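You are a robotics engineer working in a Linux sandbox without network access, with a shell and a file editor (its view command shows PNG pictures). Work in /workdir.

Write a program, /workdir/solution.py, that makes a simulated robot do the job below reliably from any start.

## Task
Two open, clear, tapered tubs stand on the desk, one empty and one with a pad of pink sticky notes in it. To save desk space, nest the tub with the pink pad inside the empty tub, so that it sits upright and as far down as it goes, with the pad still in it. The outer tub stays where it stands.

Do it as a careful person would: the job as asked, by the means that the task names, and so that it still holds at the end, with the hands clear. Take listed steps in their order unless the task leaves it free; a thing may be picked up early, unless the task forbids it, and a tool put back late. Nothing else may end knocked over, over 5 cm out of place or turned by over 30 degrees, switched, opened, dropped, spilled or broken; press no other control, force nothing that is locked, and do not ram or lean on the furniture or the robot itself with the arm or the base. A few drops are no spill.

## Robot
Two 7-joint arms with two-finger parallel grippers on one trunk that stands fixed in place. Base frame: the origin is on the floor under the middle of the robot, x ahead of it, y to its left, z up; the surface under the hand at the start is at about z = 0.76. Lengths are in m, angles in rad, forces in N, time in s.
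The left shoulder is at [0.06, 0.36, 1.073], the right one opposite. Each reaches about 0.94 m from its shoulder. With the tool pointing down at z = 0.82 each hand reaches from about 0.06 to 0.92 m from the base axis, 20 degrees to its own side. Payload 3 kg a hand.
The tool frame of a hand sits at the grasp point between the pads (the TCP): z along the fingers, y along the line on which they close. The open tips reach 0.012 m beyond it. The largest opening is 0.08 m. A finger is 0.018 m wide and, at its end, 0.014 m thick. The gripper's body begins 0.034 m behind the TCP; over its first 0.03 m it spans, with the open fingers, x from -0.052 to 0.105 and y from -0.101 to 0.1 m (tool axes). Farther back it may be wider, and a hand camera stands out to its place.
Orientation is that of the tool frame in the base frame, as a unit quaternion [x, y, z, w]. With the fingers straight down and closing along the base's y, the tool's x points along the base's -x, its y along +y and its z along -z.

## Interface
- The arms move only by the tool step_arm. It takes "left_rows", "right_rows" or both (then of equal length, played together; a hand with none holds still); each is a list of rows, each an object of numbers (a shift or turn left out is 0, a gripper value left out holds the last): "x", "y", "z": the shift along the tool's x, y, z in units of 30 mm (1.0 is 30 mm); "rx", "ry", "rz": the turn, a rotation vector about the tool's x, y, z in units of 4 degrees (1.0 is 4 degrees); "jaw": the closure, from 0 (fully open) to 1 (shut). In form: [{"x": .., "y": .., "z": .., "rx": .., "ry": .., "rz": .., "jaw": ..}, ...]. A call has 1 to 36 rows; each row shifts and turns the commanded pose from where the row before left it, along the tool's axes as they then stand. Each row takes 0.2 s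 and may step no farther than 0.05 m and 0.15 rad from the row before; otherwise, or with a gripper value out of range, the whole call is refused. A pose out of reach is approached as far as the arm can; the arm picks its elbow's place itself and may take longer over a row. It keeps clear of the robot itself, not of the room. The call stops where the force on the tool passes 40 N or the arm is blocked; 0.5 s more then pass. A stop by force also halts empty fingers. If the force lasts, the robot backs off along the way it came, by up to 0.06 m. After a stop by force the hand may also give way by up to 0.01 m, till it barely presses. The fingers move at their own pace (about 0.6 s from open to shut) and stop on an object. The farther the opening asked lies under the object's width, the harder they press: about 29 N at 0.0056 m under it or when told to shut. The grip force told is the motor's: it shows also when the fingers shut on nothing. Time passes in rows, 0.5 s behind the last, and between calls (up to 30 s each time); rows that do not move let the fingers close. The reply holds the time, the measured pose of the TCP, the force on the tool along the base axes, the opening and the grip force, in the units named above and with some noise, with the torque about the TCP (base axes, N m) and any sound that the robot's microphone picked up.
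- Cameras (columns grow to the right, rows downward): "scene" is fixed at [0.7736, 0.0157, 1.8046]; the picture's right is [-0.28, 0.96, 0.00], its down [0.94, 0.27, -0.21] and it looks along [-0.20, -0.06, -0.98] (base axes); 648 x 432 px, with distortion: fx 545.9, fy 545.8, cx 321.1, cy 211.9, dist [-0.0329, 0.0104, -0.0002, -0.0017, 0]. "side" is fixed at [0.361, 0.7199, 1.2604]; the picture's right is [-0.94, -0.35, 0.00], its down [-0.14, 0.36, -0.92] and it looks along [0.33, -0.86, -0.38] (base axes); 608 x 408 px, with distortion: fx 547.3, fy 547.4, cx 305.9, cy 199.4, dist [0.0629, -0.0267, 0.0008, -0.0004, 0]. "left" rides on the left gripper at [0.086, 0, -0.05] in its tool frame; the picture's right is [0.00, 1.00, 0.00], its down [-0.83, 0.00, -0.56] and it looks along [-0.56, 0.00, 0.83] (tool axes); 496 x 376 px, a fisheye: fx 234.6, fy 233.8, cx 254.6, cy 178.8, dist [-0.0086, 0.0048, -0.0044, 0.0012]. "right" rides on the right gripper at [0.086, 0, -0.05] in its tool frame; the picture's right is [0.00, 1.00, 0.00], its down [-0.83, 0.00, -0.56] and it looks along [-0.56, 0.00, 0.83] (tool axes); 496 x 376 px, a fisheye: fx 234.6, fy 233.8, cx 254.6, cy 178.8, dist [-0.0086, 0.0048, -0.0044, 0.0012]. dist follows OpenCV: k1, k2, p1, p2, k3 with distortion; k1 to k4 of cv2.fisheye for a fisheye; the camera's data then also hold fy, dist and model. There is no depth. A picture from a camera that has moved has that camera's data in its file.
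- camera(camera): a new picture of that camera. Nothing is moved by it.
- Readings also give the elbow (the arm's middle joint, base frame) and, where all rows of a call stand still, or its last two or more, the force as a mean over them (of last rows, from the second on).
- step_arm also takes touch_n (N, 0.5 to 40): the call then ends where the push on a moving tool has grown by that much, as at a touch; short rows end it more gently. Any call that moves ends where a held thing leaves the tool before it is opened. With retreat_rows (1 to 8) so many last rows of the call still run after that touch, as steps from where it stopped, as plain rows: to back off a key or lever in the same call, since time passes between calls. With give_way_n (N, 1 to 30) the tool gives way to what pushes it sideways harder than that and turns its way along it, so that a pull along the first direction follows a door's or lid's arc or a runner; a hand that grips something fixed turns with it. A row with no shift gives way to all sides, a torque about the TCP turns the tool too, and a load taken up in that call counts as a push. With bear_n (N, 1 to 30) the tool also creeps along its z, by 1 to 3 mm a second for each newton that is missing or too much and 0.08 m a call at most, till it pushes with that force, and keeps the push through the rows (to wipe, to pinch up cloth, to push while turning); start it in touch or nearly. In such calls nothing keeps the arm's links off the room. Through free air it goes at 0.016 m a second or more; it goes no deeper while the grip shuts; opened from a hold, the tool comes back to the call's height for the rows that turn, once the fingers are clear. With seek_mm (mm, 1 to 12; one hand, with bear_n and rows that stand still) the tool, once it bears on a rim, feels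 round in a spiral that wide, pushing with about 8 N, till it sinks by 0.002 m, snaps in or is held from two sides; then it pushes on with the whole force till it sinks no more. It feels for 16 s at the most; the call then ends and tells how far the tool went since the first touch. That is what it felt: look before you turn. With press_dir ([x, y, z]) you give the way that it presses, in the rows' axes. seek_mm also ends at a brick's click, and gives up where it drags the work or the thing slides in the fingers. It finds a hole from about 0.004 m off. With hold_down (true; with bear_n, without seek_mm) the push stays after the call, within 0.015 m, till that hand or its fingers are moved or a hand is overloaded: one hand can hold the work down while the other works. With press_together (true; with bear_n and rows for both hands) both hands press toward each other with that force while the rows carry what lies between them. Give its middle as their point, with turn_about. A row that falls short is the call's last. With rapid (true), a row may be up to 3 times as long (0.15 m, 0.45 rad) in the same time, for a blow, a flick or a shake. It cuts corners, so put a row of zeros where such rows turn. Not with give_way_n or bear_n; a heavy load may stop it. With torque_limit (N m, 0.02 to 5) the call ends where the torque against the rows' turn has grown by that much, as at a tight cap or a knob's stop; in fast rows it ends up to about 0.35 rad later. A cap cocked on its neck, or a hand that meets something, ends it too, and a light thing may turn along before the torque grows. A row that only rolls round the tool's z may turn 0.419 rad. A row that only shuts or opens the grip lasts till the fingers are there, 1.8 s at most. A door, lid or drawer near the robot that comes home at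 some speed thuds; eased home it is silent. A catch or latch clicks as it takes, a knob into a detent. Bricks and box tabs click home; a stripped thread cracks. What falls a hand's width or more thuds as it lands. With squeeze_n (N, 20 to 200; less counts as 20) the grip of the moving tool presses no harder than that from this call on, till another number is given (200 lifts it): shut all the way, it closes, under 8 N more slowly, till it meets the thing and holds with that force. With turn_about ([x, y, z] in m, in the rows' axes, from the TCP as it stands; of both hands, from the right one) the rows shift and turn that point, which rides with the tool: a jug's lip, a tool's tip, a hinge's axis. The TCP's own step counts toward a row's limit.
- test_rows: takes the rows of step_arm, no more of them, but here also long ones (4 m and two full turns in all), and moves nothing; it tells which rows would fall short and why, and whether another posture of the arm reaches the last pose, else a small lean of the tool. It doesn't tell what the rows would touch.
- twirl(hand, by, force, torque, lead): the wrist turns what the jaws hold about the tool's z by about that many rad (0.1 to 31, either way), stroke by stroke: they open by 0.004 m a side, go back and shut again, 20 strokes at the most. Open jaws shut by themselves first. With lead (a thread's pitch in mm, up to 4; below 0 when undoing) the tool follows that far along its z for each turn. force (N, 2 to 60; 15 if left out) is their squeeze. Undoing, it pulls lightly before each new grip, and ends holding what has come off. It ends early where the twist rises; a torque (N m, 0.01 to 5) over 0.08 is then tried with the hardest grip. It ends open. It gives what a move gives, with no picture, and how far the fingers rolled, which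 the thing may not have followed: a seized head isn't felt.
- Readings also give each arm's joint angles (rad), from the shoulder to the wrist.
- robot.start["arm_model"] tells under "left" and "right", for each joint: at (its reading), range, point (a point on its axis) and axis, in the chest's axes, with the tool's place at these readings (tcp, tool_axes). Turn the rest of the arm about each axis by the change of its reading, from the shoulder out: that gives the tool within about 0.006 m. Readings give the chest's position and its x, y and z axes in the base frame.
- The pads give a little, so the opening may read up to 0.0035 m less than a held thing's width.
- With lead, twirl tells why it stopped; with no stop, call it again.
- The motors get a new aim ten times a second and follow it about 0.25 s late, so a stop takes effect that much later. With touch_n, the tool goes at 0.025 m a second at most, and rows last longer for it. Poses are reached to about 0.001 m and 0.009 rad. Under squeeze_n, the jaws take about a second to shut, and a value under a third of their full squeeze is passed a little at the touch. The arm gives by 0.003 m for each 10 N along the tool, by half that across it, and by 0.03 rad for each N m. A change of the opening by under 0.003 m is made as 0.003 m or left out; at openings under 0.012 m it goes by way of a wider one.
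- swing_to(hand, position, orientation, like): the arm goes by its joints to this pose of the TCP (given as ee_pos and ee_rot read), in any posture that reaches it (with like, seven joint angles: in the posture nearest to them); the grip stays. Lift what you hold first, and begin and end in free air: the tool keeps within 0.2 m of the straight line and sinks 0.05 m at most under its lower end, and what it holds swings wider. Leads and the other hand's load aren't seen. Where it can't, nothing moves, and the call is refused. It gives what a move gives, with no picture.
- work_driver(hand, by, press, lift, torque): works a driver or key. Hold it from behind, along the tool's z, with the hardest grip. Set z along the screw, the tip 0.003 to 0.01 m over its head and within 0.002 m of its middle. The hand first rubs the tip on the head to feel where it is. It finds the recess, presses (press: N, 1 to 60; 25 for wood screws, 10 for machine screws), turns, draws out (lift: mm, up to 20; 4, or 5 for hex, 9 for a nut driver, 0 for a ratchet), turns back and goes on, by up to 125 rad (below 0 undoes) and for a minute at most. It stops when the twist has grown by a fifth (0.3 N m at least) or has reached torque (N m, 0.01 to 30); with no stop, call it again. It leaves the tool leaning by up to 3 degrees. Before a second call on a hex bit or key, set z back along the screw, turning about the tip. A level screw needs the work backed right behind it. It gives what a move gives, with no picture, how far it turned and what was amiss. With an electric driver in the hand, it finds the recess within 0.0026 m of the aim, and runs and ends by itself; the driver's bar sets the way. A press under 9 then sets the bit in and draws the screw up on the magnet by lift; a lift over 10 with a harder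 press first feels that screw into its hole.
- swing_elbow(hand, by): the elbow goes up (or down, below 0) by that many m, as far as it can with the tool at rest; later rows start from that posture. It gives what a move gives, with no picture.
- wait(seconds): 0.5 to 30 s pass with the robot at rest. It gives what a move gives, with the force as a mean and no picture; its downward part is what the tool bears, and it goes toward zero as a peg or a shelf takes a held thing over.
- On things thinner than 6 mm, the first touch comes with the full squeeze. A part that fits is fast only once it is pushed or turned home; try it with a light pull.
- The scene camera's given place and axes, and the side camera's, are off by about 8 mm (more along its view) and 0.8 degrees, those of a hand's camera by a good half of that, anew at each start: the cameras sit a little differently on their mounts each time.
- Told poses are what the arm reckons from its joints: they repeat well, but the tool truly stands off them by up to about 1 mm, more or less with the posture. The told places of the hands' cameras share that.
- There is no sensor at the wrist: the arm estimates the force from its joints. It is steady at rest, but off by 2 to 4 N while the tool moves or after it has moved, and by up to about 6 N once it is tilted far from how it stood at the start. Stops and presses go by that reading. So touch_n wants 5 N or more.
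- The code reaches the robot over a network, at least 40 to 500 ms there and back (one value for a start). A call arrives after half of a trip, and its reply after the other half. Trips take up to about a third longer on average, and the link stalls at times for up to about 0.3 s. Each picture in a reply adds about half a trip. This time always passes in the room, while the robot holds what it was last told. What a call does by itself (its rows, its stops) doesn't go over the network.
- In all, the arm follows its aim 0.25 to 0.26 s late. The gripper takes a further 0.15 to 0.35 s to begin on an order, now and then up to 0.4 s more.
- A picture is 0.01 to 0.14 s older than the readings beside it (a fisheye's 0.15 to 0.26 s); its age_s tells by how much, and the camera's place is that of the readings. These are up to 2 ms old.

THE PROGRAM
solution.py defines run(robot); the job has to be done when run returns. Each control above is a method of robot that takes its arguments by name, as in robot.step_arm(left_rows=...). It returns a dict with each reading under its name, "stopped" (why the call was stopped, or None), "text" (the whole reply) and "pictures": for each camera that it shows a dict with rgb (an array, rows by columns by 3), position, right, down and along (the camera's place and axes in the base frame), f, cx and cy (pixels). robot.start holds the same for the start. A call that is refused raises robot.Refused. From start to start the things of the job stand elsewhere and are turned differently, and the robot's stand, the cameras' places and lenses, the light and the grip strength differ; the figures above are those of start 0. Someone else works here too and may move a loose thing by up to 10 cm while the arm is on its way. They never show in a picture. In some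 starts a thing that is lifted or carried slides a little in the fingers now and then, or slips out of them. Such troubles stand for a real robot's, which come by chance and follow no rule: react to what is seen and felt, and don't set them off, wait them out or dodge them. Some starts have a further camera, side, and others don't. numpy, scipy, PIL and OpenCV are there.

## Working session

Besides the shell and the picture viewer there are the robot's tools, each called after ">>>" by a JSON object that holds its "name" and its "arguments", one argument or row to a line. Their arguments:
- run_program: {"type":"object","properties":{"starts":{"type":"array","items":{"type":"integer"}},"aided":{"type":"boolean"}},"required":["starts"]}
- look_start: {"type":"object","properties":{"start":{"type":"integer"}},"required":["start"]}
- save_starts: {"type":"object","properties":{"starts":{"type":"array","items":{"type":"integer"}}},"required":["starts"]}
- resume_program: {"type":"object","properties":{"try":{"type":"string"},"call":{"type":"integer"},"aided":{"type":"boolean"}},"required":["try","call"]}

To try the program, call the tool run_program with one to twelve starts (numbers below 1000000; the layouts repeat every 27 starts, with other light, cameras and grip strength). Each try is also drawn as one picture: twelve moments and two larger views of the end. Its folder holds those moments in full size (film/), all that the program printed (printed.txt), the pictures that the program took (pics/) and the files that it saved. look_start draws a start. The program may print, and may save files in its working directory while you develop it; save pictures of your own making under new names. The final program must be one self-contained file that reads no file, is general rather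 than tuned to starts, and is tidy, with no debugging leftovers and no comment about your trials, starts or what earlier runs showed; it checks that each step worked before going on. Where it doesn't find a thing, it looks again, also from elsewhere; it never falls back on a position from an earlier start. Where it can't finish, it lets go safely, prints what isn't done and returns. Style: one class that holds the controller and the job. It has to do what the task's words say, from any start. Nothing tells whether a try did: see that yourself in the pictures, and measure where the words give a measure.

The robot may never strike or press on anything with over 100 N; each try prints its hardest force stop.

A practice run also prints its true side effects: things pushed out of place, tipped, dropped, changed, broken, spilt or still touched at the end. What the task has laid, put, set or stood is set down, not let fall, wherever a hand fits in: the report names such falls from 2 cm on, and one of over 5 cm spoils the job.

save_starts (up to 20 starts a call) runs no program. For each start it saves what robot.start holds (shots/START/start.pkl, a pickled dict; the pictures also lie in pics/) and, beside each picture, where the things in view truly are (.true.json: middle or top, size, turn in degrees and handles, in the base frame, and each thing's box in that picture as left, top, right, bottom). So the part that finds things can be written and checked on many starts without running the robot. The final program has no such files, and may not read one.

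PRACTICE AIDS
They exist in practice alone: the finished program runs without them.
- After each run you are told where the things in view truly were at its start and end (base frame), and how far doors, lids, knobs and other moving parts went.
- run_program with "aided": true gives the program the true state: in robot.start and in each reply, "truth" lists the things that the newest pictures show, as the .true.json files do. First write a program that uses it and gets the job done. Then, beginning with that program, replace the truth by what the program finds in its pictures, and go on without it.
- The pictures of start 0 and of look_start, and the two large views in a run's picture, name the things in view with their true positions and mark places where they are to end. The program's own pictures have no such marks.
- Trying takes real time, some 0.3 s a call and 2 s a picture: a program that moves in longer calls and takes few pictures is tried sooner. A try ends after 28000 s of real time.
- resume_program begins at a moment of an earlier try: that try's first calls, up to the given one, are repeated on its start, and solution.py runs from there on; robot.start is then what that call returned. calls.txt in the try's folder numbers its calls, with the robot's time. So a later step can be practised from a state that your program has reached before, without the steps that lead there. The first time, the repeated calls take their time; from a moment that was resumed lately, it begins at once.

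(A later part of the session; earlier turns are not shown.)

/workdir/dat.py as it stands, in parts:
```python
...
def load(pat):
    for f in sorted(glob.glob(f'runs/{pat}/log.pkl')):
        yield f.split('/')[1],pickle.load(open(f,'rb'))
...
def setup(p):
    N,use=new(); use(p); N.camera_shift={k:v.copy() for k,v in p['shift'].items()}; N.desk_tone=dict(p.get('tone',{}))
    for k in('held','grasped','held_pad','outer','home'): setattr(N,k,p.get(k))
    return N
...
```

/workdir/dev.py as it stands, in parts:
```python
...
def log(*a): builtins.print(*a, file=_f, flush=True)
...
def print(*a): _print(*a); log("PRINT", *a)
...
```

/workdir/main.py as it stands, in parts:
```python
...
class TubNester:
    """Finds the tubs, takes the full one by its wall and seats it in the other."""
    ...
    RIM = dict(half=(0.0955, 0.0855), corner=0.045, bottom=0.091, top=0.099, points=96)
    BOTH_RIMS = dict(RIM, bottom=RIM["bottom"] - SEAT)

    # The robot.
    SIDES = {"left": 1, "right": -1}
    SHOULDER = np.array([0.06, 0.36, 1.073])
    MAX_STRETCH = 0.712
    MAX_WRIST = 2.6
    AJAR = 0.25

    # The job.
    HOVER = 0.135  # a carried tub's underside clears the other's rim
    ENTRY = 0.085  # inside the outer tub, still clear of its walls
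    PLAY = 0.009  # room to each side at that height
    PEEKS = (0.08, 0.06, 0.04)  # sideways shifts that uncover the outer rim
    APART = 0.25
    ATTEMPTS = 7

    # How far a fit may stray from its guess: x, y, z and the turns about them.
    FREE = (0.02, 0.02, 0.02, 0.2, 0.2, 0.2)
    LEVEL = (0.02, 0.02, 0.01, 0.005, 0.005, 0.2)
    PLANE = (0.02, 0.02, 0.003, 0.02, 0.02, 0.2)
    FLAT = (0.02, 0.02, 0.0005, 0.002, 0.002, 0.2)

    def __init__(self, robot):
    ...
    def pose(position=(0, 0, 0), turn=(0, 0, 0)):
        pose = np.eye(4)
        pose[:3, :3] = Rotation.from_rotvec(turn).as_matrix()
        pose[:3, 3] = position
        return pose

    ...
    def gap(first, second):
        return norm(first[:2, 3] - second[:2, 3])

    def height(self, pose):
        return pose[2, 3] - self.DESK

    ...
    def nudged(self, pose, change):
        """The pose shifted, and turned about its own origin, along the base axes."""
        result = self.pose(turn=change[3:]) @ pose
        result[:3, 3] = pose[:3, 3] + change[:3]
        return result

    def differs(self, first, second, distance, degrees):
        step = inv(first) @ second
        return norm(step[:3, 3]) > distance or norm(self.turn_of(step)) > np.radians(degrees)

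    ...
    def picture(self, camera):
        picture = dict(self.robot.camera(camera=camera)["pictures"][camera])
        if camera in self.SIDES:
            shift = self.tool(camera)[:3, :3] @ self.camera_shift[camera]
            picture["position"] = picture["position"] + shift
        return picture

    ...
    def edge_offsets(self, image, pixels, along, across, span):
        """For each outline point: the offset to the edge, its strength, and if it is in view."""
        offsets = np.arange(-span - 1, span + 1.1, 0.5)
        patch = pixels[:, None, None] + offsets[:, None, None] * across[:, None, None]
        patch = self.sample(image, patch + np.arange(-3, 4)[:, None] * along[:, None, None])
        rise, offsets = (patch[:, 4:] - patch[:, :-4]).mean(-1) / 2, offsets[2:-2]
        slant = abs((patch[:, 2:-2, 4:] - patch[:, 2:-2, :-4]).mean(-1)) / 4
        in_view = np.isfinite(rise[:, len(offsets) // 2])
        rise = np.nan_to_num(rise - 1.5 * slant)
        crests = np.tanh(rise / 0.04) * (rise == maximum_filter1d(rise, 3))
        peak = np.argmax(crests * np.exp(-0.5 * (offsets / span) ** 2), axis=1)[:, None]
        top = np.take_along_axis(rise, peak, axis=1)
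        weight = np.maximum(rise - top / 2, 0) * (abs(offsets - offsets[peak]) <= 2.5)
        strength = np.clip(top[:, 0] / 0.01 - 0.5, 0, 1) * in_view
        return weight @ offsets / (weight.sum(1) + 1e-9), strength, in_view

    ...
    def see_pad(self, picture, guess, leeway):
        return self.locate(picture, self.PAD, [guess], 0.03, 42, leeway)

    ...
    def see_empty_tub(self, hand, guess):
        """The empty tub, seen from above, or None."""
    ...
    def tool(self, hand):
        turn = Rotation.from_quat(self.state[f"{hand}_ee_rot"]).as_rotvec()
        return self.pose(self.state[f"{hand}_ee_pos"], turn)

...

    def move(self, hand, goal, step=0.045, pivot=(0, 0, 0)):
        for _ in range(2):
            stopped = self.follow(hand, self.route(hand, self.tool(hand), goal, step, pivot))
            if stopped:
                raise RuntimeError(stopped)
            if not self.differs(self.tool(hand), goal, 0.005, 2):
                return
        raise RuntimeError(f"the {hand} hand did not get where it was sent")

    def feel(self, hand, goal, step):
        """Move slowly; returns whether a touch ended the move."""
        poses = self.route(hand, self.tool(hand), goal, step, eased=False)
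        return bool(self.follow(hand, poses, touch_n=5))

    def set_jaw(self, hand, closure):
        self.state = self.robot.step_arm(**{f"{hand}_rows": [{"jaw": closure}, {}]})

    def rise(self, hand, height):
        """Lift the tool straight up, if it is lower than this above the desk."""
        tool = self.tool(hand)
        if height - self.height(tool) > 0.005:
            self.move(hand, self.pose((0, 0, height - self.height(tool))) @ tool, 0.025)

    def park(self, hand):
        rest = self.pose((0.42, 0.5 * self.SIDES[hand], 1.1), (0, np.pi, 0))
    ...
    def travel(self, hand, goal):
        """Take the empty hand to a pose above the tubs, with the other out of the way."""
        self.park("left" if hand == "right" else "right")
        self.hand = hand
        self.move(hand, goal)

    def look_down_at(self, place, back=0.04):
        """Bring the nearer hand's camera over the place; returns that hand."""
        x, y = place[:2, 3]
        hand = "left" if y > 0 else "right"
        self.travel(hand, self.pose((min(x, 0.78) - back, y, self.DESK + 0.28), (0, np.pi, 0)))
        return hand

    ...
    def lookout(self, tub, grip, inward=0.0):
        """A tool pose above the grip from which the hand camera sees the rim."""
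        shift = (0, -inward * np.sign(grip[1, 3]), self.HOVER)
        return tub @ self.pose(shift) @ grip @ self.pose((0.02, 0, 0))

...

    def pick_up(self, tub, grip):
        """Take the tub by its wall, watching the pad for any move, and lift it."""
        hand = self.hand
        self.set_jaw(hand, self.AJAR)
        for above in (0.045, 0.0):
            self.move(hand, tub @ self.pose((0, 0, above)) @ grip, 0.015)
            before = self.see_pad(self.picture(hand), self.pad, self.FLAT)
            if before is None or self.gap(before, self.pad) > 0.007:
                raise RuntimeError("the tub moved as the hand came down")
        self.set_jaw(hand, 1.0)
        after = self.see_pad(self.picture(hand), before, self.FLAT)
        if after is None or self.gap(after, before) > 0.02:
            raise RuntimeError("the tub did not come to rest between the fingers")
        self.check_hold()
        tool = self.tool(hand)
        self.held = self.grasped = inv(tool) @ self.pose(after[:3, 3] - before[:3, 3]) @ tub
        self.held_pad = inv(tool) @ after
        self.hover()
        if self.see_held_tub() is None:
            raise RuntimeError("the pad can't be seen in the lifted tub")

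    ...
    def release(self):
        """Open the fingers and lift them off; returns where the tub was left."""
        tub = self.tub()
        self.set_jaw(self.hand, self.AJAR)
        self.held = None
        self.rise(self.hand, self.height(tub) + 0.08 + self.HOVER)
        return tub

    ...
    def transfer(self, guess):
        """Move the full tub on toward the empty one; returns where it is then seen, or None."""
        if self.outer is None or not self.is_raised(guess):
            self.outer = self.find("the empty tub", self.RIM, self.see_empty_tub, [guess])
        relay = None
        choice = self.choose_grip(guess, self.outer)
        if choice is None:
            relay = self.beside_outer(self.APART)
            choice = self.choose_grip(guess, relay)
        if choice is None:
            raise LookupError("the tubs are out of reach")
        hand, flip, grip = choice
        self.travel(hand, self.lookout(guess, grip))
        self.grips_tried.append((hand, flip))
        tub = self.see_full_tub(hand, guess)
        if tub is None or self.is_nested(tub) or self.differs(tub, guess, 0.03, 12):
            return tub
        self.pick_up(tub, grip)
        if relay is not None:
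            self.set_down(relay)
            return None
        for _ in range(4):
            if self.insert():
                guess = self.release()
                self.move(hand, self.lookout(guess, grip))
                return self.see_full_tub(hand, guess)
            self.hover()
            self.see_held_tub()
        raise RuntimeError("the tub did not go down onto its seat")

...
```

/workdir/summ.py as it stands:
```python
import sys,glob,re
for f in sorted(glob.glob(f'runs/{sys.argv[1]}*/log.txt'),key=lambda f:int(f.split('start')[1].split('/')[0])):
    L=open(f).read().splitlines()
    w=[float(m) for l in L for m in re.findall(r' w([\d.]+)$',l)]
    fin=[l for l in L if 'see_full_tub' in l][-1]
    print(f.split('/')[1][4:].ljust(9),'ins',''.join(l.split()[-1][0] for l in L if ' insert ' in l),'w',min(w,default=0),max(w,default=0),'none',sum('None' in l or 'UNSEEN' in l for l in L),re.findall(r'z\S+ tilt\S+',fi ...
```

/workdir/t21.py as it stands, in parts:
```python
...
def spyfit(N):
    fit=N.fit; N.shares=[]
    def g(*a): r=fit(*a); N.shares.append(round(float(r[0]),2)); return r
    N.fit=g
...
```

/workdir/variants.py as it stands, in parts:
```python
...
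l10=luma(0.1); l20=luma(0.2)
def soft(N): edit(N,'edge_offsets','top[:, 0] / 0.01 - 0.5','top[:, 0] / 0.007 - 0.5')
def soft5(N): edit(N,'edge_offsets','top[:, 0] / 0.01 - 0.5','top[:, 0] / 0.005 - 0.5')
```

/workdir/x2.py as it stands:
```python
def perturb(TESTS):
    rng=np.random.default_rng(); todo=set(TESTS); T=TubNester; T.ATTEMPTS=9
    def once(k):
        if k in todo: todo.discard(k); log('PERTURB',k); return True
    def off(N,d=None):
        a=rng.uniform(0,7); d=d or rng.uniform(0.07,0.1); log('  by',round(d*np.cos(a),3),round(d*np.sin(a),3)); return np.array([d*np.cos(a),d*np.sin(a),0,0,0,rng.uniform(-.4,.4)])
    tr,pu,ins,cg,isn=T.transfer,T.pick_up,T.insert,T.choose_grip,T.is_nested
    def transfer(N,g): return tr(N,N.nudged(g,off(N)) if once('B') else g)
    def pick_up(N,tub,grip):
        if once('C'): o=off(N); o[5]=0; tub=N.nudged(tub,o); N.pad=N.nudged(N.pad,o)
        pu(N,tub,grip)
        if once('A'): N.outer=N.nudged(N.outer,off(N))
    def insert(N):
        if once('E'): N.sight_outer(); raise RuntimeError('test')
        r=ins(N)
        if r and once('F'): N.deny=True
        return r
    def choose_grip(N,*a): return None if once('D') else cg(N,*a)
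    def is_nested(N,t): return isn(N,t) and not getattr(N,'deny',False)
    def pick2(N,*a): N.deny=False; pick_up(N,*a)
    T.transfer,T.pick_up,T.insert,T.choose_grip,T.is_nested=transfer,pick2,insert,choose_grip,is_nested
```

```bash
cd /workdir && python - <<'EOF'
s=open('main.py').read()
def rep(a,b,n=1):
    global s
    assert s.count(a)==n,(a,s.count(a)); s=s.replace(a,b)
rep('top[:, 0] / 0.01 - 0.5','top[:, 0] / 0.007 - 0.5')
rep('    AJAR = 0.25\n','')
rep('ATTEMPTS = 7','ATTEMPTS = 9')
rep('''        if height - self.height(tool) > 0.005:
            self.move(hand, self.pose((0, 0, height - self.height(tool))) @ tool, 0.025)
''','''        if height - self.height(tool) > 0.005:
            goal = self.pose((0, 0, height - self.height(tool))) @ tool
            self.move(hand, goal, 0.025, slack=0.03)
''')
rep('''    def move(self, hand, goal, step=0.045, pivot=(0, 0, 0)):''','''    def move(self, hand, goal, step=0.045, pivot=(0, 0, 0), slack=0.005):''')
rep('''self.differs(self.tool(hand), goal, 0.005, 2):''','''self.differs(self.tool(hand), goal, slack, 400 * slack):''')
rep('''        self.travel(hand, self.pose((min(x, 0.78) - back, y, self.DESK + 0.28), (0, np.pi, 0)))
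''','''        self.travel(hand, self.pose((min(x, 0.77) - back, y, self.DESK + 0.28), (0, np.pi, 0)))
''')
rep('''        self.hand = hand
        self.move(hand, goal)
''','''        self.hand = hand
        self.move(hand, goal, slack=0.03)
''')
rep('''        self.set_jaw(hand, self.AJAR)
        for above in (0.045, 0.0):
            self.move(hand, tub @ self.pose((0, 0, above)) @ grip, 0.015)
            before = self.see_pad(self.picture(hand), self.pad, self.FLAT)
            if before is None or self.gap(before, self.pad) > 0.007:
                raise RuntimeError("the tub moved as the hand came down")
        self.set_jaw(hand, 1.0)
        after = self.see_pad(self.picture(hand), before, self.FLAT)
        if after is None or self.gap(after, before) > 0.02:
            raise RuntimeError("the tub did not come to rest between the fingers")
''','''        self.move(hand, tub @ self.pose((0, 0, 0.045)) @ grip, 0.015)
        self.check_pad(self.pad, 0.007)
        if self.feel(hand, tub @ grip, 0.005):
            raise RuntimeError("a finger met something on its way down")
        before = self.check_pad(self.pad, 0.007)
        self.set_jaw(hand, 1.0)
        after = self.check_pad(before, 0.03)
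''')
rep('''    def pick_up(self, tub, grip):''','''    def check_pad(self, expected, distance):
        pad = self.see_pad(self.picture(self.hand), expected, self.FLAT)
        if pad is None or self.gap(pad, expected) > distance:
            raise RuntimeError("the tub is not where the hand was to take it")
        return pad

    def pick_up(self, tub, grip):''')
rep('self.set_jaw(self.hand, self.AJAR)','self.set_jaw(self.hand, 0.0)',2)
rep("self.move(hand, self.lookout(guess, grip))","self.travel(hand, self.lookout(guess, grip))")
open('main.py','w').write(s)
EOF
cat > t28.py <<'EOF'
from t21 import *
o=[]
for name,P in load('017*'):
    for p in P:
        if p['tag'].startswith('see_empty'):
            N=setup(p); spyfit(N); r=N.see_empty_tub(*p['args'][1]); o.append((max(N.shares),r is not None))
print(sorted(o)[-6:])
EOF
python t28.py
cat >> x2.py <<'EOF'
def bias(v):
    init=TubNester.__init__
    def f(N,r):
        init(N,r); rng=np.random.default_rng()
        s=rng.choice([-1,1])*v
        for h in N.SIDES: N.camera_shift[h][1]+=s
        log('BIAS',s)
    TubNester.__init__=f
EOF
(cat main.py dev.py x2.py; echo "bias(0.017)") > solution.py
```

```text
[(0.43, False), (0.45, False), (0.54, False), (0.54, False), (0.55, False), (0.58, False)]
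```

>>> {"name": "run_program", "arguments": {
  "starts": [53,54,55,56,57,58],
  "aided": true
}}

```text
start 53: the program ran to its end; ended at 74 s after 39 calls; force stops 0; side effects: none; picture: runs/020_start53/film.png
truly, at the start (base frame, m): storage box middle [0.7, 0.1, 0.811], turned -90.0 degrees; storage box middle [0.647, -0.339, 0.811], turned -104.0 degrees; sticky notes middle [0.7, 0.1, 0.769], turned -90.0 degrees
truly, at the end (base frame, m): storage box middle [0.648, -0.337, 0.881], turned -105.0 degrees; storage box middle [0.648, -0.337, 0.811], turned -105.0 degrees; sticky notes middle [0.648, -0.337, 0.839], turned -105.0 degrees
truly, parts that move: journal cover turns from 0 (shut) to 184 (open) degrees: -0 at the start, -0 to -0 on the way, -0 at the end; felt label key slides from 0 (shut) to 3 (open) mm: -0 at the start, -0 to -0 on the way, -0 at the end; brush label key slides from 0 (shut) to 3 (open) mm: -0 at the start, -0 to -0 on the way, -0 at the end; black label key slides from 0 (shut) to 3 (open) mm: -0 at the start, -0 to -0 on the way, -0 at the end; label printer power switch slides from 0 (shut) to 14 (open) mm: 0 at the start, 0 to 0 on the way, 0 at the end; label printer lid turns from 0 (shut) to 105 (open) degrees: -0 at the start, -0 to -0 on the way, -0 at the end
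Done: the tub with the pad sits upright and fully down in the other.

start 54: the program ran to its end; ended at 78 s after 40 calls; force stops 0; side effects: none; picture: runs/020_start54/film.png
truly, at the start (base frame, m): storage box middle [0.75, 0.2, 0.811], turned -90.0 degrees; storage box middle [0.697, -0.165, 0.811], turned 45.0 degrees
truly, at the end (base frame, m): storage box middle [0.696, -0.166, 0.881], turned -136.0 degrees; storage box middle [0.696, -0.166, 0.811], turned 44.0 degrees
truly, parts that move: journal cover turns from 0 (shut) to 184 (open) degrees: -0 at the start, -0 to -0 on the way, -0 at the end; brush label key slides from 0 (shut) to 3 (open) mm: -0 at the start, -0 to -0 on the way, -0 at the end; black label key slides from 0 (shut) to 3 (open) mm: -0 at the start, -0 to -0 on the way, -0 at the end; felt label key slides from 0 (shut) to 3 (open) mm: -0 at the start, -0 to -0 on the way, -0 at the end; label printer power switch slides from 0 (shut) to 14 (open) mm: 0 at the start, 0 to 0 on the way, 0 at the end; label printer lid turns from 0 (shut) to 105 (open) degrees: -0 at the start, -0 to -0 on the way, -0 at the end
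Done: the tub with the pad sits upright and fully down in the other.

start 55: the program ran to its end; ended at 79 s after 36 calls; force stops 0; side effects: none; picture: runs/020_start55/film.png
truly, at the start (base frame, m): storage box middle [0.75, 0.15, 0.811], turned -90.0 degrees; storage box middle [0.694, -0.167, 0.811], turned 17.0 degrees; sticky notes middle [0.75, 0.15, 0.769], turned -90.0 degrees
truly, at the end (base frame, m): storage box middle [0.693, -0.167, 0.881], turned -163.0 degrees; storage box middle [0.693, -0.167, 0.811], turned 17.0 degrees
truly, parts that move: journal cover turns from 0 (shut) to 184 (open) degrees: -0 at the start, -0 to -0 on the way, -0 at the end; black label key slides from 0 (shut) to 3 (open) mm: -0 at the start, -0 to -0 on the way, -0 at the end; brush label key slides from 0 (shut) to 3 (open) mm: -0 at the start, -0 to -0 on the way, -0 at the end; felt label key slides from 0 (shut) to 3 (open) mm: -0 at the start, -0 to -0 on the way, -0 at the end; label printer power switch slides from 0 (shut) to 14 (open) mm: 0 at the start, 0 to 0 on the way, 0 at the end; label printer lid turns from 0 (shut) to 105 (open) degrees: -0 at the start, -0 to -0 on the way, -0 at the end
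Done: the tub with the pad sits upright and fully down in the other.

start 56: the program ran to its end; ended at 67 s after 39 calls; force stops 0; side effects: none; picture: runs/020_start56/film.png
truly, at the start (base frame, m): storage box middle [0.75, 0.15, 0.811], turned -90.0 degrees; storage box middle [0.711, -0.156, 0.811], turned 94.0 degrees; sticky notes middle [0.75, 0.15, 0.769], turned -90.0 degrees
truly, at the end (base frame, m): storage box middle [0.71, -0.157, 0.881], turned -85.0 degrees; storage box middle [0.71, -0.157, 0.811], turned 95.0 degrees
truly, parts that move: journal cover turns from 0 (shut) to 184 (open) degrees: -0 at the start, -0 to -0 on the way, -0 at the end; black label key slides from 0 (shut) to 3 (open) mm: -0 at the start, -0 to -0 on the way, -0 at the end; brush label key slides from 0 (shut) to 3 (open) mm: -0 at the start, -0 to -0 on the way, -0 at the end; felt label key slides from 0 (shut) to 3 (open) mm: -0 at the start, -0 to -0 on the way, -0 at the end; label printer power switch slides from 0 (shut) to 14 (open) mm: 0 at the start, 0 to 0 on the way, 0 at the end; label printer lid turns from 0 (shut) to 105 (open) degrees: -0 at the start, -0 to -0 on the way, -0 at the end
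Done: the tub with the pad sits upright and fully down in the other.

start 57: the program ran to its end; ended at 67 s after 39 calls; force stops 0; side effects: none; picture: runs/020_start57/film.png
truly, at the start (base frame, m): storage box middle [0.75, 0.1, 0.811], turned -90.0 degrees; storage box middle [0.74, -0.338, 0.811], turned -80.0 degrees
truly, at the end (base frame, m): storage box middle [0.742, -0.337, 0.881], turned -79.0 degrees; storage box middle [0.741, -0.337, 0.811], turned -79.0 degrees; sticky notes middle [0.742, -0.338, 0.839], turned -79.0 degrees
truly, parts that move: journal cover turns from 0 (shut) to 184 (open) degrees: -0 at the start, -0 to -0 on the way, -0 at the end; felt label key slides from 0 (shut) to 3 (open) mm: -0 at the start, -0 to -0 on the way, -0 at the end; brush label key slides from 0 (shut) to 3 (open) mm: -0 at the start, -0 to -0 on the way, -0 at the end; black label key slides from 0 (shut) to 3 (open) mm: -0 at the start, -0 to -0 on the way, -0 at the end; label printer power switch slides from 0 (shut) to 14 (open) mm: 0 at the start, 0 to 0 on the way, 0 at the end; label printer lid turns from 0 (shut) to 105 (open) degrees: -0 at the start, -0 to -0 on the way, -0 at the end
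Done: the tub with the pad sits upright and fully down in the other.

start 58: the program ran to its end; ended at 64 s after 36 calls; force stops 0; side effects: none; picture: runs/020_start58/film.png
truly, at the start (base frame, m): storage box middle [0.65, 0.2, 0.811], turned -90.0 degrees; storage box middle [0.618, -0.237, 0.811], turned -107.0 degrees; sticky notes middle [0.65, 0.2, 0.769], turned -90.0 degrees; felt label key middle [0.846, -0.213, 0.813], slid to -0.0 (shut 0.0, open 0.003); brush label key middle [0.846, -0.18, 0.813], slid to -0.0 (shut 0.0, open 0.003); black label key middle [0.846, -0.147, 0.813], slid to -0.0 (shut 0.0, open 0.003); label printer power switch middle [0.864, -0.206, 0.815], slid to 0.0 (shut 0.0, open 0.014)
truly, at the end (base frame, m): storage box middle [0.618, -0.237, 0.881], turned -107.0 degrees; storage box middle [0.618, -0.237, 0.811], turned -107.0 degrees; sticky notes middle [0.617, -0.236, 0.839], turned -107.0 degrees
truly, parts that move: felt label key slides from 0 (shut) to 3 (open) mm: -0 at the start, -0 to -0 on the way, -0 at the end; brush label key slides from 0 (shut) to 3 (open) mm: -0 at the start, -0 to -0 on the way, -0 at the end; black label key slides from 0 (shut) to 3 (open) mm: -0 at the start, -0 to -0 on the way, -0 at the end; label printer power switch slides from 0 (shut) to 14 (open) mm: 0 at the start, 0 to 0 on the way, 0 at the end; journal cover turns from 0 (shut) to 184 (open) degrees: -0 at the start, -0 to -0 on the way, -0 at the end; label printer lid turns from 0 (shut) to 105 (open) degrees: -0 at the start, -0 to -0 on the way, -0 at the end
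Done: the tub with the pad sits upright and fully down in the other.
```

```bash
cd /workdir && cp main.py main_v4.py; python summ.py 020; for f in runs/020*/log.txt; do grep -m1 see_held $f; done; python - <<'EOF'
import pickle,glob
for f in sorted(glob.glob('runs/020*/log.pkl')):
    P=pickle.load(open(f,'rb')); print(f[5:16],[[(round(t['centre'][0]*1e3),round(t['centre'][2]*1e3),t['tilt']) for t in p['truth'] if t['name']=='storage box' and t['centre'][1]>0] for p in P if p['tag'].startswith('check_pad')])
EOF
(cat main.py dev.py x2.py; echo "perturb('DEF')") > solution.py
```

```text
start53   ins T w 3.0 3.0 none 0 ['z69.3 tilt0.1/1'] 73.4 (648,-337,811,-105,0) (648,-337,881,-105,1) []
start54   ins T w 3.0 3.0 none 0 ['z70.8 tilt0.8/0'] 78.1 (696,-166,811,44,0) (696,-166,881,-136,0) []
start55   ins T w 2.8 2.8 none 0 ['z66.3 tilt1.9/1'] 79.1 (693,-167,811,17,0) (693,-167,881,-163,1) []
start56   ins T w 3.4 3.4 none 0 ['z69.8 tilt0.4/0'] 67.4 (710,-157,811,95,0) (710,-157,881,-85,0) []
start57   ins T w 3.1 3.1 none 0 ['z66.6 tilt0.5/1'] 66.5 (741,-337,811,-79,0) (742,-337,881,-79,1) []
start58   ins T w 3.6 3.6 none 0 ['z69.8 tilt1.3/1'] 64.1 (618,-237,811,-107,0) (618,-237,881,-107,1) []
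34 see_held_tub err[1.8 -18.0 -1.8] yaw0.2 z133.2 tilt0.2/1 w3.0
37 see_held_tub err[-3.8 13.4 -0.7] yaw0.2 z133.3 tilt1.3/1 w3.0
40 see_held_tub err[5.9 -15.4 -2.0] yaw-0.3 z133.0 tilt0.2/0 w2.8
33 see_held_tub err[4.2 13.1 -0.2] yaw0.2 z130.9 tilt2.4/2 w3.4
31 see_held_tub err[1.2 -15.5 -2.1] yaw0.1 z132.9 tilt0.2/1 w3.1
31 see_held_tub err[2.5 14.5 0.0] yaw0.1 z129.1 tilt2.9/3 w3.6
020_start53 [[(700, 811, 0)], [(700, 811, 0)], [(719, 811, 0)]]
020_start54 [[(750, 811, 0)], [(750, 811, 0)], [(763, 811, 0)]]
020_start55 [[(750, 811, 0)], [(750, 811, 0)], [(766, 811, 0)]]
020_start56 [[(750, 811, 0)], [(750, 811, 0)], [(738, 811, 0)]]
020_start57 [[(750, 811, 0)], [(750, 811, 0)], [(767, 811, 0)]]
020_start58 [[(650, 811, 0)], [(650, 811, 0)], [(638, 811, 0)]]
```

>>> {"name": "run_program", "arguments": {
  "starts": [59,60,61,62,63],
  "aided": true
}}

```text
start 59: the program ran to its end; ended at 293 s after 148 calls; force stops 0; side effects: none; picture: runs/021_start59/film.png
truly, at the start (base frame, m): storage box middle [0.65, 0.2, 0.811], turned -90.0 degrees; storage box middle [0.587, -0.256, 0.811], turned -169.0 degrees; sticky notes middle [0.65, 0.2, 0.769], turned -90.0 degrees; brush pen cap middle [0.804, 0.276, 0.766], turned 93.0 degrees; fineliner cap middle [0.846, 0.526, 0.898], turned 96.0 degrees; brush pen cap middle [0.809, 0.333, 0.766], turned 87.0 degrees; fineliner cap middle [0.844, 0.538, 0.898], turned 93.0 degrees; fineliner cap middle [0.803, 0.371, 0.766], turned 92.0 degrees; fineliner cap middle [0.844, 0.55, 0.898], turned 88.0 degrees; felt label key middle [0.846, -0.213, 0.813], slid to -0.0 (shut 0.0, open 0.003); fineliner cap middle [0.842, 0.562, 0.898], turned 92.0 degrees; drawing pen cap middle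 [0.794, 0.425, 0.766], turned 85.0 degrees; lettering pen cap middle [0.841, 0.527, 0.854], turned 95.0 degrees; fineliner cap middle [0.843, 0.574, 0.898], turned 92.0 degrees; brush label key middle [0.846, -0.18, 0.813], slid to -0.0 (shut 0.0, open 0.003); label printer power switch middle [0.864, -0.206, 0.815], slid to 0.0 (shut 0.0, open 0.014)
truly, at the end (base frame, m): storage box middle [0.584, -0.257, 0.881], turned -167.0 degrees; storage box middle [0.585, -0.257, 0.811], turned -167.0 degrees; sticky notes middle [0.586, -0.273, 0.839], turned -167.0 degrees
truly, parts that move: felt label key slides from 0 (shut) to 3 (open) mm: -0 at the start, -0 to -0 on the way, -0 at the end; brush label key slides from 0 (shut) to 3 (open) mm: -0 at the start, -0 to -0 on the way, -0 at the end; label printer power switch slides from 0 (shut) to 14 (open) mm: 0 at the start, 0 to 0 on the way, 0 at the end; journal cover turns from 0 (shut) to 184 (open) degrees: -0 at the start, -0 to -0 on the way, -0 at the end; black label key slides from 0 (shut) to 3 (open) mm: -0 at the start, -0 to -0 on the way, -0 at the end; label printer lid turns from 0 (shut) to 105 (open) degrees: -0 at the start, -0 to -0 on the way, -0 at the end
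Starting again: test.
Done: the tub with the pad sits upright and fully down in the other.

start 60: the program ran to its end; ended at 260 s after 128 calls; force stops 0; side effects: none; picture: runs/021_start60/film.png
truly, at the start (base frame, m): storage box middle [0.7, 0.2, 0.811], turned -90.0 degrees; storage box middle [0.626, -0.106, 0.811], turned -6.0 degrees; sticky notes middle [0.7, 0.2, 0.769], turned -90.0 degrees; felt label key middle [0.896, -0.213, 0.813], slid to -0.0 (shut 0.0, open 0.003); brush label key middle [0.896, -0.18, 0.813], slid to -0.0 (shut 0.0, open 0.003)
truly, at the end (base frame, m): storage box middle [0.627, -0.11, 0.881], turned -6.0 degrees; storage box middle [0.627, -0.109, 0.811], turned -6.0 degrees
truly, parts that move: felt label key slides from 0 (shut) to 3 (open) mm: -0 at the start, -0 to -0 on the way, -0 at the end; brush label key slides from 0 (shut) to 3 (open) mm: -0 at the start, -0 to -0 on the way, -0 at the end; journal cover turns from 0 (shut) to 184 (open) degrees: -0 at the start, -0 to -0 on the way, -0 at the end; black label key slides from 0 (shut) to 3 (open) mm: -0 at the start, -0 to -0 on the way, -0 at the end; label printer power switch slides from 0 (shut) to 14 (open) mm: 0 at the start, 0 to 0 on the way, 0 at the end; label printer lid turns from 0 (shut) to 105 (open) degrees: -0 at the start, -0 to -0 on the way, -0 at the end
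Starting again: test.
Done: the tub with the pad sits upright and fully down in the other.

start 61: the program ran to its end; ended at 215 s after 122 calls; force stops 0; side effects: none; picture: runs/021_start61/film.png
truly, at the start (base frame, m): storage box middle [0.7, 0.1, 0.811], turned -90.0 degrees; storage box middle [0.702, -0.265, 0.811], turned -3.0 degrees; sticky notes middle [0.7, 0.1, 0.769], turned -90.0 degrees; brush pen cap middle [0.854, 0.176, 0.766], turned 93.0 degrees; brush pen cap middle [0.859, 0.233, 0.766], turned 87.0 degrees; fineliner cap middle [0.896, 0.426, 0.898], turned 96.0 degrees; fineliner cap middle [0.853, 0.271, 0.766], turned 92.0 degrees; fineliner cap middle [0.894, 0.438, 0.898], turned 93.0 degrees; felt label key middle [0.896, -0.313, 0.813], slid to -0.0 (shut 0.0, open 0.003); drawing pen cap middle [0.844, 0.325, 0.766], turned 85.0 degrees; fineliner cap middle [0.894, 0.45, 0.898], turned 88.0 degrees; brush label key middle [0.896, -0.28, 0.813], slid to -0.0 (shut 0.0, open 0.003); black label key middle [0.896, -0.247, 0.813], slid to -0.0 (shut 0.0, open 0.003); fineliner cap middle [0.892, 0.462, 0.898], turned 92.0 degrees; lettering pen cap middle [0.891, 0.427, 0.854], turned 95.0 degrees; drawing pen cap middle [0.852, 0.346, 0.766], turned 94.0 degrees
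truly, at the end (base frame, m): storage box middle [0.701, -0.266, 0.881], turned -3.0 degrees; storage box middle [0.701, -0.266, 0.811], turned -3.0 degrees
truly, parts that move: felt label key slides from 0 (shut) to 3 (open) mm: -0 at the start, -0 to -0 on the way, -0 at the end; brush label key slides from 0 (shut) to 3 (open) mm: -0 at the start, -0 to -0 on the way, -0 at the end; black label key slides from 0 (shut) to 3 (open) mm: -0 at the start, -0 to -0 on the way, -0 at the end; journal cover turns from 0 (shut) to 184 (open) degrees: -0 at the start, -0 to -0 on the way, -0 at the end; label printer power switch slides from 0 (shut) to 14 (open) mm: 0 at the start, 0 to 0 on the way, 0 at the end; label printer lid turns from 0 (shut) to 105 (open) degrees: -0 at the start, -0 to -0 on the way, -0 at the end
Starting again: test.
Done: the tub with the pad sits upright and fully down in the other.

start 62: the program ran to its end; ended at 252 s after 128 calls; force stops 0; side effects: none; picture: runs/021_start62/film.png
truly, at the start (base frame, m): storage box middle [0.75, 0.1, 0.811], turned -90.0 degrees; storage box middle [0.716, -0.295, 0.811], turned 141.0 degrees; sticky notes middle [0.75, 0.1, 0.769], turned -90.0 degrees
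truly, at the end (base frame, m): storage box middle [0.718, -0.294, 0.881], turned -38.0 degrees; storage box middle [0.718, -0.294, 0.811], turned 142.0 degrees; sticky notes middle [0.72, -0.293, 0.839], turned -39.0 degrees
truly, parts that move: journal cover turns from 0 (shut) to 184 (open) degrees: -0 at the start, -0 to -0 on the way, -0 at the end; brush label key slides from 0 (shut) to 3 (open) mm: -0 at the start, -0 to -0 on the way, -0 at the end; felt label key slides from 0 (shut) to 3 (open) mm: -0 at the start, -0 to -0 on the way, -0 at the end; black label key slides from 0 (shut) to 3 (open) mm: -0 at the start, -0 to -0 on the way, -0 at the end; label printer power switch slides from 0 (shut) to 14 (open) mm: 0 at the start, 0 to 0 on the way, 0 at the end; label printer lid turns from 0 (shut) to 105 (open) degrees: -0 at the start, -0 to -0 on the way, -0 at the end
Starting again: test.
Done: the tub with the pad sits upright and fully down in the other.

start 63: the program ran to its end; ended at 204 s after 122 calls; force stops 0; side effects: none; picture: runs/021_start63/film.png
truly, at the start (base frame, m): storage box middle [0.65, 0.2, 0.811], turned -90.0 degrees; storage box middle [0.616, -0.293, 0.811], turned -6.0 degrees; sticky notes middle [0.65, 0.2, 0.769], turned -90.0 degrees; felt label key middle [0.846, -0.213, 0.813], slid to -0.0 (shut 0.0, open 0.003)
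truly, at the end (base frame, m): storage box middle [0.615, -0.297, 0.881], turned -6.0 degrees; storage box middle [0.615, -0.297, 0.811], turned -6.0 degrees; sticky notes middle [0.614, -0.301, 0.839], turned -6.0 degrees
truly, parts that move: felt label key slides from 0 (shut) to 3 (open) mm: -0 at the start, -0 to -0 on the way, -0 at the end; journal cover turns from 0 (shut) to 184 (open) degrees: -0 at the start, -0 to -0 on the way, -0 at the end; brush label key slides from 0 (shut) to 3 (open) mm: -0 at the start, -0 to -0 on the way, -0 at the end; label printer power switch slides from 0 (shut) to 14 (open) mm: 0 at the start, 0 to 0 on the way, 0 at the end; black label key slides from 0 (shut) to 3 (open) mm: -0 at the start, -0 to -0 on the way, -0 at the end; label printer lid turns from 0 (shut) to 105 (open) degrees: -0 at the start, -0 to -0 on the way, -0 at the end
Starting again: test.
Done: the tub with the pad sits upright and fully down in the other.
```

```bash
cd /workdir; python summ.py 021 | cut -c1-150; grep -E "see_held|insert|PERTURB" runs/021_start59/log.txt | cut -c1-100 | head -24; cat >> x2.py <<'EOF'
def late_move():
    rng=np.random.default_rng(); so=TubNester.sight_outer; todo=[rng.uniform(0.02,0.05),rng.uniform(0.05,0.1)]
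    def f(N):
        g=so(N)
        if todo:
            d=todo.pop(); a=rng.uniform(0,7); log('PERTURB G',round(d*np.cos(a),3),round(d*np.sin(a),3))
            g=N.outer=N.nudged(g,np.array([d*np.cos(a),d*np.sin(a),0,0,0,0]))
        return g
    TubNester.sight_outer=f
EOF
(cat main.py dev.py x2.py; echo "late_move()") > solution.py
```

```text
start59   ins FTT w 2.8 7.8 none 3 ['z71.4 tilt2.8/4'] 292.6 (585,-257,811,-167,0) (584,-257,881,-167,4) ['Starting again: test.']
start60   ins TT w 2.9 5.1 none 1 ['z70.3 tilt2.9/2'] 259.8 (627,-109,811,-6,0) (627,-110,881,-6,2) ['Starting again: test.']
start61   ins TT w 3.0 3.3 none 1 ['z70.1 tilt0.9/1'] 214.4 (701,-266,811,-3,0) (701,-266,881,-3,1) ['Starting again: test.']
start62   ins TT w 2.9 3.2 none 3 ['z67.3 tilt1.5/1'] 252.2 (718,-294,811,142,0) (718,-294,881,-38,1) ['Starting again: test.']
start63   ins TT w 2.8 2.9 none 1 ['z71.1 tilt0.2/0'] 203.9 (615,-297,811,-6,0) (615,-297,881,-6,0) ['Starting again: test.']
PERTURB D
35 see_held_tub err[5.3 -2.2 -0.7] yaw0.1 z133.3 tilt0.7/0 w2.8
40 see_held_tub err[5.8 -1.1 -1.2] yaw0.3 z134.8 tilt1.0/1 w2.8
102 see_held_tub err[5.3 -0.0 -1.1] yaw0.8 z123.1 tilt5.0/6 w4.3
PERTURB E
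108 see_held_tub err[4.5 0.4 -2.2] yaw0.5 z134.8 tilt1.0/1 w4.3
116 see_held_tub err[4.2 -1.1 -1.7] yaw0.6 z135.3 tilt0.7/1 w4.3
195 see_held_tub err[4.6 1.2 0.3] yaw0.4 z112.3 tilt15.9/16 w7.8
203 see_held_tub err[3.4 0.6 0.3] yaw0.1 z139.4 tilt3.7/3 w6.9
210 see_held_tub err[2.6 1.3 0.7] yaw-0.3 z90.7 tilt2.5/3 w5.5
210 insert False
213 see_held_tub err[2.3 1.5 0.3] yaw-0.3 z135.3 tilt2.6/3 w5.5
217 see_held_tub err[1.7 0.8 -0.9] yaw0.4 z134.1 tilt1.1/2 w5.5
223 see_held_tub err[2.2 0.6 -0.8] yaw0.1 z85.2 tilt0.2/2 w5.5
234 see_held_tub err[1.7 1.8 -0.1] yaw0.3 z69.9 tilt0.3/2 w5.3
PERTURB F
234 insert True
258 see_held_tub err[3.0 -2.8 -4.8] yaw0.4 z127.5 tilt6.7/4 w3.4
262 see_held_tub err[3.2 -1.3 -5.0] yaw0.1 z136.0 tilt1.3/5 w3.4
268 see_held_tub err[3.0 -2.2 -4.3] yaw-0.4 z86.7 tilt0.7/4 w3.4
280 see_held_tub err[2.1 -1.8 -3.9] yaw-0.3 z66.1 tilt0.2/4 w3.4
280 insert True
```

>>> {"name": "run_program", "arguments": {
  "starts": [64,66,68,70,71],
  "aided": true
}}

```text
start 64: the program ran to its end; ended at 107 s after 68 calls; force stops 0; side effects: none; picture: runs/022_start64/film.png
truly, at the start (base frame, m): storage box middle [0.65, 0.1, 0.811], turned -90.0 degrees; storage box middle [0.623, -0.311, 0.811], turned 177.0 degrees; sticky notes middle [0.65, 0.1, 0.769], turned -90.0 degrees; brush pen cap middle [0.804, 0.177, 0.766], turned 93.0 degrees; brush pen cap middle [0.809, 0.233, 0.766], turned 87.0 degrees; fineliner cap middle [0.803, 0.271, 0.766], turned 92.0 degrees
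truly, at the end (base frame, m): storage box middle [0.624, -0.311, 0.881], turned -2.0 degrees; storage box middle [0.624, -0.311, 0.811], turned 178.0 degrees; sticky notes middle [0.625, -0.31, 0.839], turned -3.0 degrees
truly, parts that move: journal cover turns from 0 (shut) to 184 (open) degrees: -0 at the start, -0 to -0 on the way, -0 at the end; felt label key slides from 0 (shut) to 3 (open) mm: -0 at the start, -0 to -0 on the way, -0 at the end; brush label key slides from 0 (shut) to 3 (open) mm: -0 at the start, -0 to -0 on the way, -0 at the end; black label key slides from 0 (shut) to 3 (open) mm: -0 at the start, -0 to -0 on the way, -0 at the end; label printer power switch slides from 0 (shut) to 14 (open) mm: 0 at the start, 0 to 0 on the way, 0 at the end; label printer lid turns from 0 (shut) to 105 (open) degrees: -0 at the start, -0 to -0 on the way, -0 at the end
Done: the tub with the pad sits upright and fully down in the other.

start 66: the program ran to its end; ended at 109 s after 64 calls; force stops 0; side effects: none; picture: runs/022_start66/film.png
truly, at the start (base frame, m): storage box middle [0.7, 0.15, 0.811], turned -90.0 degrees; storage box middle [0.641, -0.193, 0.811], turned -47.0 degrees; sticky notes middle [0.7, 0.15, 0.769], turned -90.0 degrees
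truly, at the end (base frame, m): storage box middle [0.643, -0.195, 0.881], turned -47.0 degrees; storage box middle [0.642, -0.195, 0.811], turned -47.0 degrees
truly, parts that move: journal cover turns from 0 (shut) to 184 (open) degrees: -0 at the start, -0 to -0 on the way, -0 at the end; black label key slides from 0 (shut) to 3 (open) mm: -0 at the start, -0 to -0 on the way, -0 at the end; brush label key slides from 0 (shut) to 3 (open) mm: -0 at the start, -0 to -0 on the way, -0 at the end; felt label key slides from 0 (shut) to 3 (open) mm: -0 at the start, -0 to -0 on the way, -0 at the end; label printer power switch slides from 0 (shut) to 14 (open) mm: 0 at the start, 0 to 0 on the way, 0 at the end; label printer lid turns from 0 (shut) to 105 (open) degrees: -0 at the start, -0 to -0 on the way, -0 at the end
Done: the tub with the pad sits upright and fully down in the other.

start 68: the program ran to its end; ended at 121 s after 64 calls; force stops 0; side effects: none; picture: runs/022_start68/film.png
truly, at the start (base frame, m): storage box middle [0.7, 0.1, 0.811], turned -90.0 degrees; storage box middle [0.672, -0.353, 0.811], turned 118.0 degrees; sticky notes middle [0.7, 0.1, 0.769], turned -90.0 degrees; brush pen cap middle [0.854, 0.177, 0.766], turned 93.0 degrees; brush pen cap middle [0.859, 0.233, 0.766], turned 87.0 degrees; fineliner cap middle [0.896, 0.426, 0.898], turned 96.0 degrees; fineliner cap middle [0.853, 0.271, 0.766], turned 92.0 degrees
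truly, at the end (base frame, m): storage box middle [0.673, -0.354, 0.881], turned -62.0 degrees; storage box middle [0.673, -0.354, 0.811], turned 118.0 degrees; sticky notes middle [0.673, -0.354, 0.839], turned -62.0 degrees
truly, parts that move: journal cover turns from 0 (shut) to 184 (open) degrees: -0 at the start, -0 to -0 on the way, -0 at the end; felt label key slides from 0 (shut) to 3 (open) mm: -0 at the start, -0 to -0 on the way, -0 at the end; brush label key slides from 0 (shut) to 3 (open) mm: -0 at the start, -0 to -0 on the way, -0 at the end; label printer power switch slides from 0 (shut) to 14 (open) mm: 0 at the start, 0 to 0 on the way, 0 at the end; black label key slides from 0 (shut) to 3 (open) mm: -0 at the start, -0 to -0 on the way, -0 at the end; label printer lid turns from 0 (shut) to 105 (open) degrees: -0 at the start, -0 to -0 on the way, -0 at the end
Done: the tub with the pad sits upright and fully down in the other.

start 70: the program ran to its end; ended at 424 s after 228 calls; force stops 0; side effects: none; picture: runs/022_start70/film.png
truly, at the start (base frame, m): storage box middle [0.7, 0.15, 0.811], turned -90.0 degrees; storage box middle [0.648, -0.231, 0.811], turned 0.0 degrees; felt label key middle [0.896, -0.263, 0.813], slid to -0.0 (shut 0.0, open 0.003); brush label key middle [0.896, -0.23, 0.813], slid to -0.0 (shut 0.0, open 0.003); black label key middle [0.896, -0.197, 0.813], slid to -0.0 (shut 0.0, open 0.003); label printer power switch middle [0.914, -0.256, 0.815], slid to 0.0 (shut 0.0, open 0.014); sticky notes middle [0.7, 0.15, 0.769], turned -90.0 degrees
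truly, at the end (base frame, m): storage box middle [0.645, -0.229, 0.881], turned 1.0 degrees; storage box middle [0.646, -0.229, 0.811], turned 1.0 degrees; sticky notes middle [0.645, -0.226, 0.839], turned 2.0 degrees
truly, parts that move: felt label key slides from 0 (shut) to 3 (open) mm: -0 at the start, -0 to -0 on the way, -0 at the end; brush label key slides from 0 (shut) to 3 (open) mm: -0 at the start, -0 to -0 on the way, -0 at the end; black label key slides from 0 (shut) to 3 (open) mm: -0 at the start, -0 to -0 on the way, -0 at the end; label printer power switch slides from 0 (shut) to 14 (open) mm: 0 at the start, 0 to 0 on the way, 0 at the end; journal cover turns from 0 (shut) to 184 (open) degrees: -0 at the start, -0 to -0 on the way, -0 at the end; label printer lid turns from 0 (shut) to 105 (open) degrees: -0 at the start, -0 to -0 on the way, -0 at the end
Starting again: the tub is not where the hand was to take it.
Starting again: the tub is not where the hand was to take it.
Starting again: the tub did not go down onto its seat.
Done: the tub with the pad sits upright and fully down in the other.

start 71: the program ran to its end; ended at 88 s after 65 calls; force stops 0; side effects: none; picture: runs/022_start71/film.png
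truly, at the start (base frame, m): storage box middle [0.7, 0.15, 0.811], turned -90.0 degrees; storage box middle [0.652, -0.305, 0.811], turned 41.0 degrees; sticky notes middle [0.7, 0.15, 0.769], turned -90.0 degrees; brush pen cap middle [0.854, 0.226, 0.766], turned 93.0 degrees
truly, at the end (base frame, m): storage box middle [0.654, -0.305, 0.881], turned -139.0 degrees; storage box middle [0.654, -0.305, 0.811], turned 41.0 degrees; sticky notes middle [0.666, -0.318, 0.839], turned -139.0 degrees
truly, parts that move: journal cover turns from 0 (shut) to 184 (open) degrees: -0 at the start, -0 to -0 on the way, -0 at the end; felt label key slides from 0 (shut) to 3 (open) mm: -0 at the start, -0 to -0 on the way, -0 at the end; brush label key slides from 0 (shut) to 3 (open) mm: -0 at the start, -0 to -0 on the way, -0 at the end; black label key slides from 0 (shut) to 3 (open) mm: -0 at the start, -0 to -0 on the way, -0 at the end; label printer power switch slides from 0 (shut) to 14 (open) mm: 0 at the start, 0 to 0 on the way, 0 at the end; label printer lid turns from 0 (shut) to 105 (open) degrees: -0 at the start, -0 to -0 on the way, -0 at the end
Done: the tub with the pad sits upright and fully down in the other.
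```

```bash
cd /workdir; python summ.py 022 | cut -c1-130; cut -c1-140 runs/022_start70/log.txt | sed 's/ pad z0.0 t0.0//; s/z0.0 tilt0.0.0//; s/(648,-231,811,0,0)//' | grep -v "stop \|choose\|lower_to" | head -42;  python - <<'EOF'
import pickle
for r in ('022_start70','021_start59'):
    P=pickle.load(open(f'runs/{r}/log.pkl','rb'))
    print([(i,p['tag'][:6],round(p['read']['t'])) for i,p in enumerate(P) if p['tag'].startswith(('check','see_held'))][slice(0,14) if '70' in r else slice(-6,None)])
EOF
```

```text
start64   ins FFT w 3.0 3.0 none 0 ['z69.4 tilt2.4/1'] 106.5 (624,-311,811,178,0) (624,-311,881,-2,1) []
start66   ins FFT w 2.8 3.0 none 0 ['z69.2 tilt0.5/0'] 109.2 (642,-195,811,-47,0) (643,-195,881,-47,0) []
start68   ins FFT w 3.0 3.0 none 0 ['z69.7 tilt0.4/1'] 120.5 (673,-354,811,118,0) (673,-354,881,-62,1) []
start70   ins FFFFFFT w 2.9 3.1 none 8 ['z68.7 tilt2.1/2'] 423.9 (646,-229,811,1,0) (645,-229,881,1,2) ['Starting again: the tub i
start71   ins FFT w 5.4 6.5 none 0 ['z67.6 tilt0.3/1'] 87.5 (654,-305,811,41,0) (654,-305,881,-139,1) []
5 see_full_tub err[6.7 -8.3 0.0] yaw-0.6   (700,150,811,-90,0)
13 see_empty_tub None
16 see_empty_tub None
25 see_empty_tub None
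28 see_empty_tub err[-169.0 -208.8 0.0] yaw90.0 
38 see_full_tub err[9.8 -6.6 0.0] yaw-0.3   (700,150,811,-90,0)
50 see_held_tub err[9.9 -8.0 -0.3] yaw-0.4 z132.8 tilt1.6/1 w3.1
52 see_held_tub err[11.0 -7.9 -0.2] yaw-0.3 z134.8 tilt0.6/1 w3.1
75 see_full_tub err[8.3 -8.7 0.0] yaw-0.6   (713,119,811,-90,0)
82 see_empty_tub None
86 see_empty_tub None
95 see_empty_tub err[1.5 -1.7 0.0] yaw0.3 
100 see_full_tub err[-4.5 -0.4 0.0] yaw-0.5   (713,119,811,-90,0)
PRINT Starting again: the tub is not where the hand was to take it.
110 recover  (713,119,811,-90,0)
120 see_full_tub err[7.8 -9.6 0.0] yaw-0.5   (713,119,811,-90,0)
127 see_empty_tub None
131 see_empty_tub None
140 see_empty_tub err[3.4 -3.5 0.0] yaw0.4 
145 see_full_tub err[6.9 -1.3 0.0] yaw-0.6   (713,119,811,-90,0)
PRINT Starting again: the tub is not where the hand was to take it.
152 recover  (713,119,811,-90,0)
161 see_full_tub err[8.8 -8.4 0.0] yaw-0.5   (713,119,811,-90,0)
169 see_empty_tub err[1.2 -3.9 0.0] yaw0.4 
175 see_full_tub err[-0.1 -3.3 0.0] yaw-0.1   (713,119,811,-90,0)
187 see_held_tub err[0.2 -3.2 0.5] yaw-0.1 z134.5 tilt0.8/1 w2.9
195 see_held_tub err[0.4 -4.3 0.7] yaw0.3 z136.8 tilt1.8/0 w2.9
PERTURB G -0.081 0.057
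202 sight_outer err[-52.9 82.9 0.0] yaw0.4   (712,119,945,-90,2)
211 see_held_tub err[-0.3 -4.6 0.0] yaw-0.4 z103.0 tilt1.1/1 w2.9
211 insert False
213 see_held_tub err[0.0 -4.9 0.7] yaw-0.5 z133.8 tilt0.6/2 w2.9
216 see_held_tub err[-3.3 1.9 -8.8] yaw-0.3 z127.5 tilt13.2/1 w2.9
231 see_held_tub err[-0.4 -3.8 1.1] yaw0.5 z149.3 tilt12.7/12 w2.9
PERTURB G -0.002 -0.023
231 sight_outer err[3.5 -26.4 -0.0] yaw0.8   (627,-312,958,-180,12)
236 see_held_tub err[0.9 -4.7 0.8] yaw-0.1 z102.8 tilt1.0/1 w2.9
236 insert False
238 see_held_tub err[0.4 -4.5 -0.7] yaw-0.1 z133.3 tilt0.5/1 w2.9
241 see_held_tub err[0.5 -3.7 0.7] yaw-0.4 z135.7 tilt0.3/1 w2.9
248 sight_outer err[26.5 3.3 -0.0] yaw0.8   (711,120,947,-90,1)
257 see_held_tub err[-3.5 3.0 -8.0] yaw-1.1 z96.3 tilt17.5/1 w2.9
[(9, 'check_', 41), (10, 'check_', 44), (11, 'check_', 46), (12, 'see_he', 49), (13, 'see_he', 51), (23, 'check_', 103), (24, 'check_', 106), (34, 'check_', 148), (41, 'check_', 178), (42, 'check_', 180), (43, 'check_', 182), (44, 'see_he', 186), (45, 'see_he', 194), (47, 'see_he', 210)]
[(47, 'check_', 250), (48, 'check_', 253), (49, 'see_he', 256), (50, 'see_he', 260), (51, 'see_he', 267), (52, 'see_he', 278)]
```

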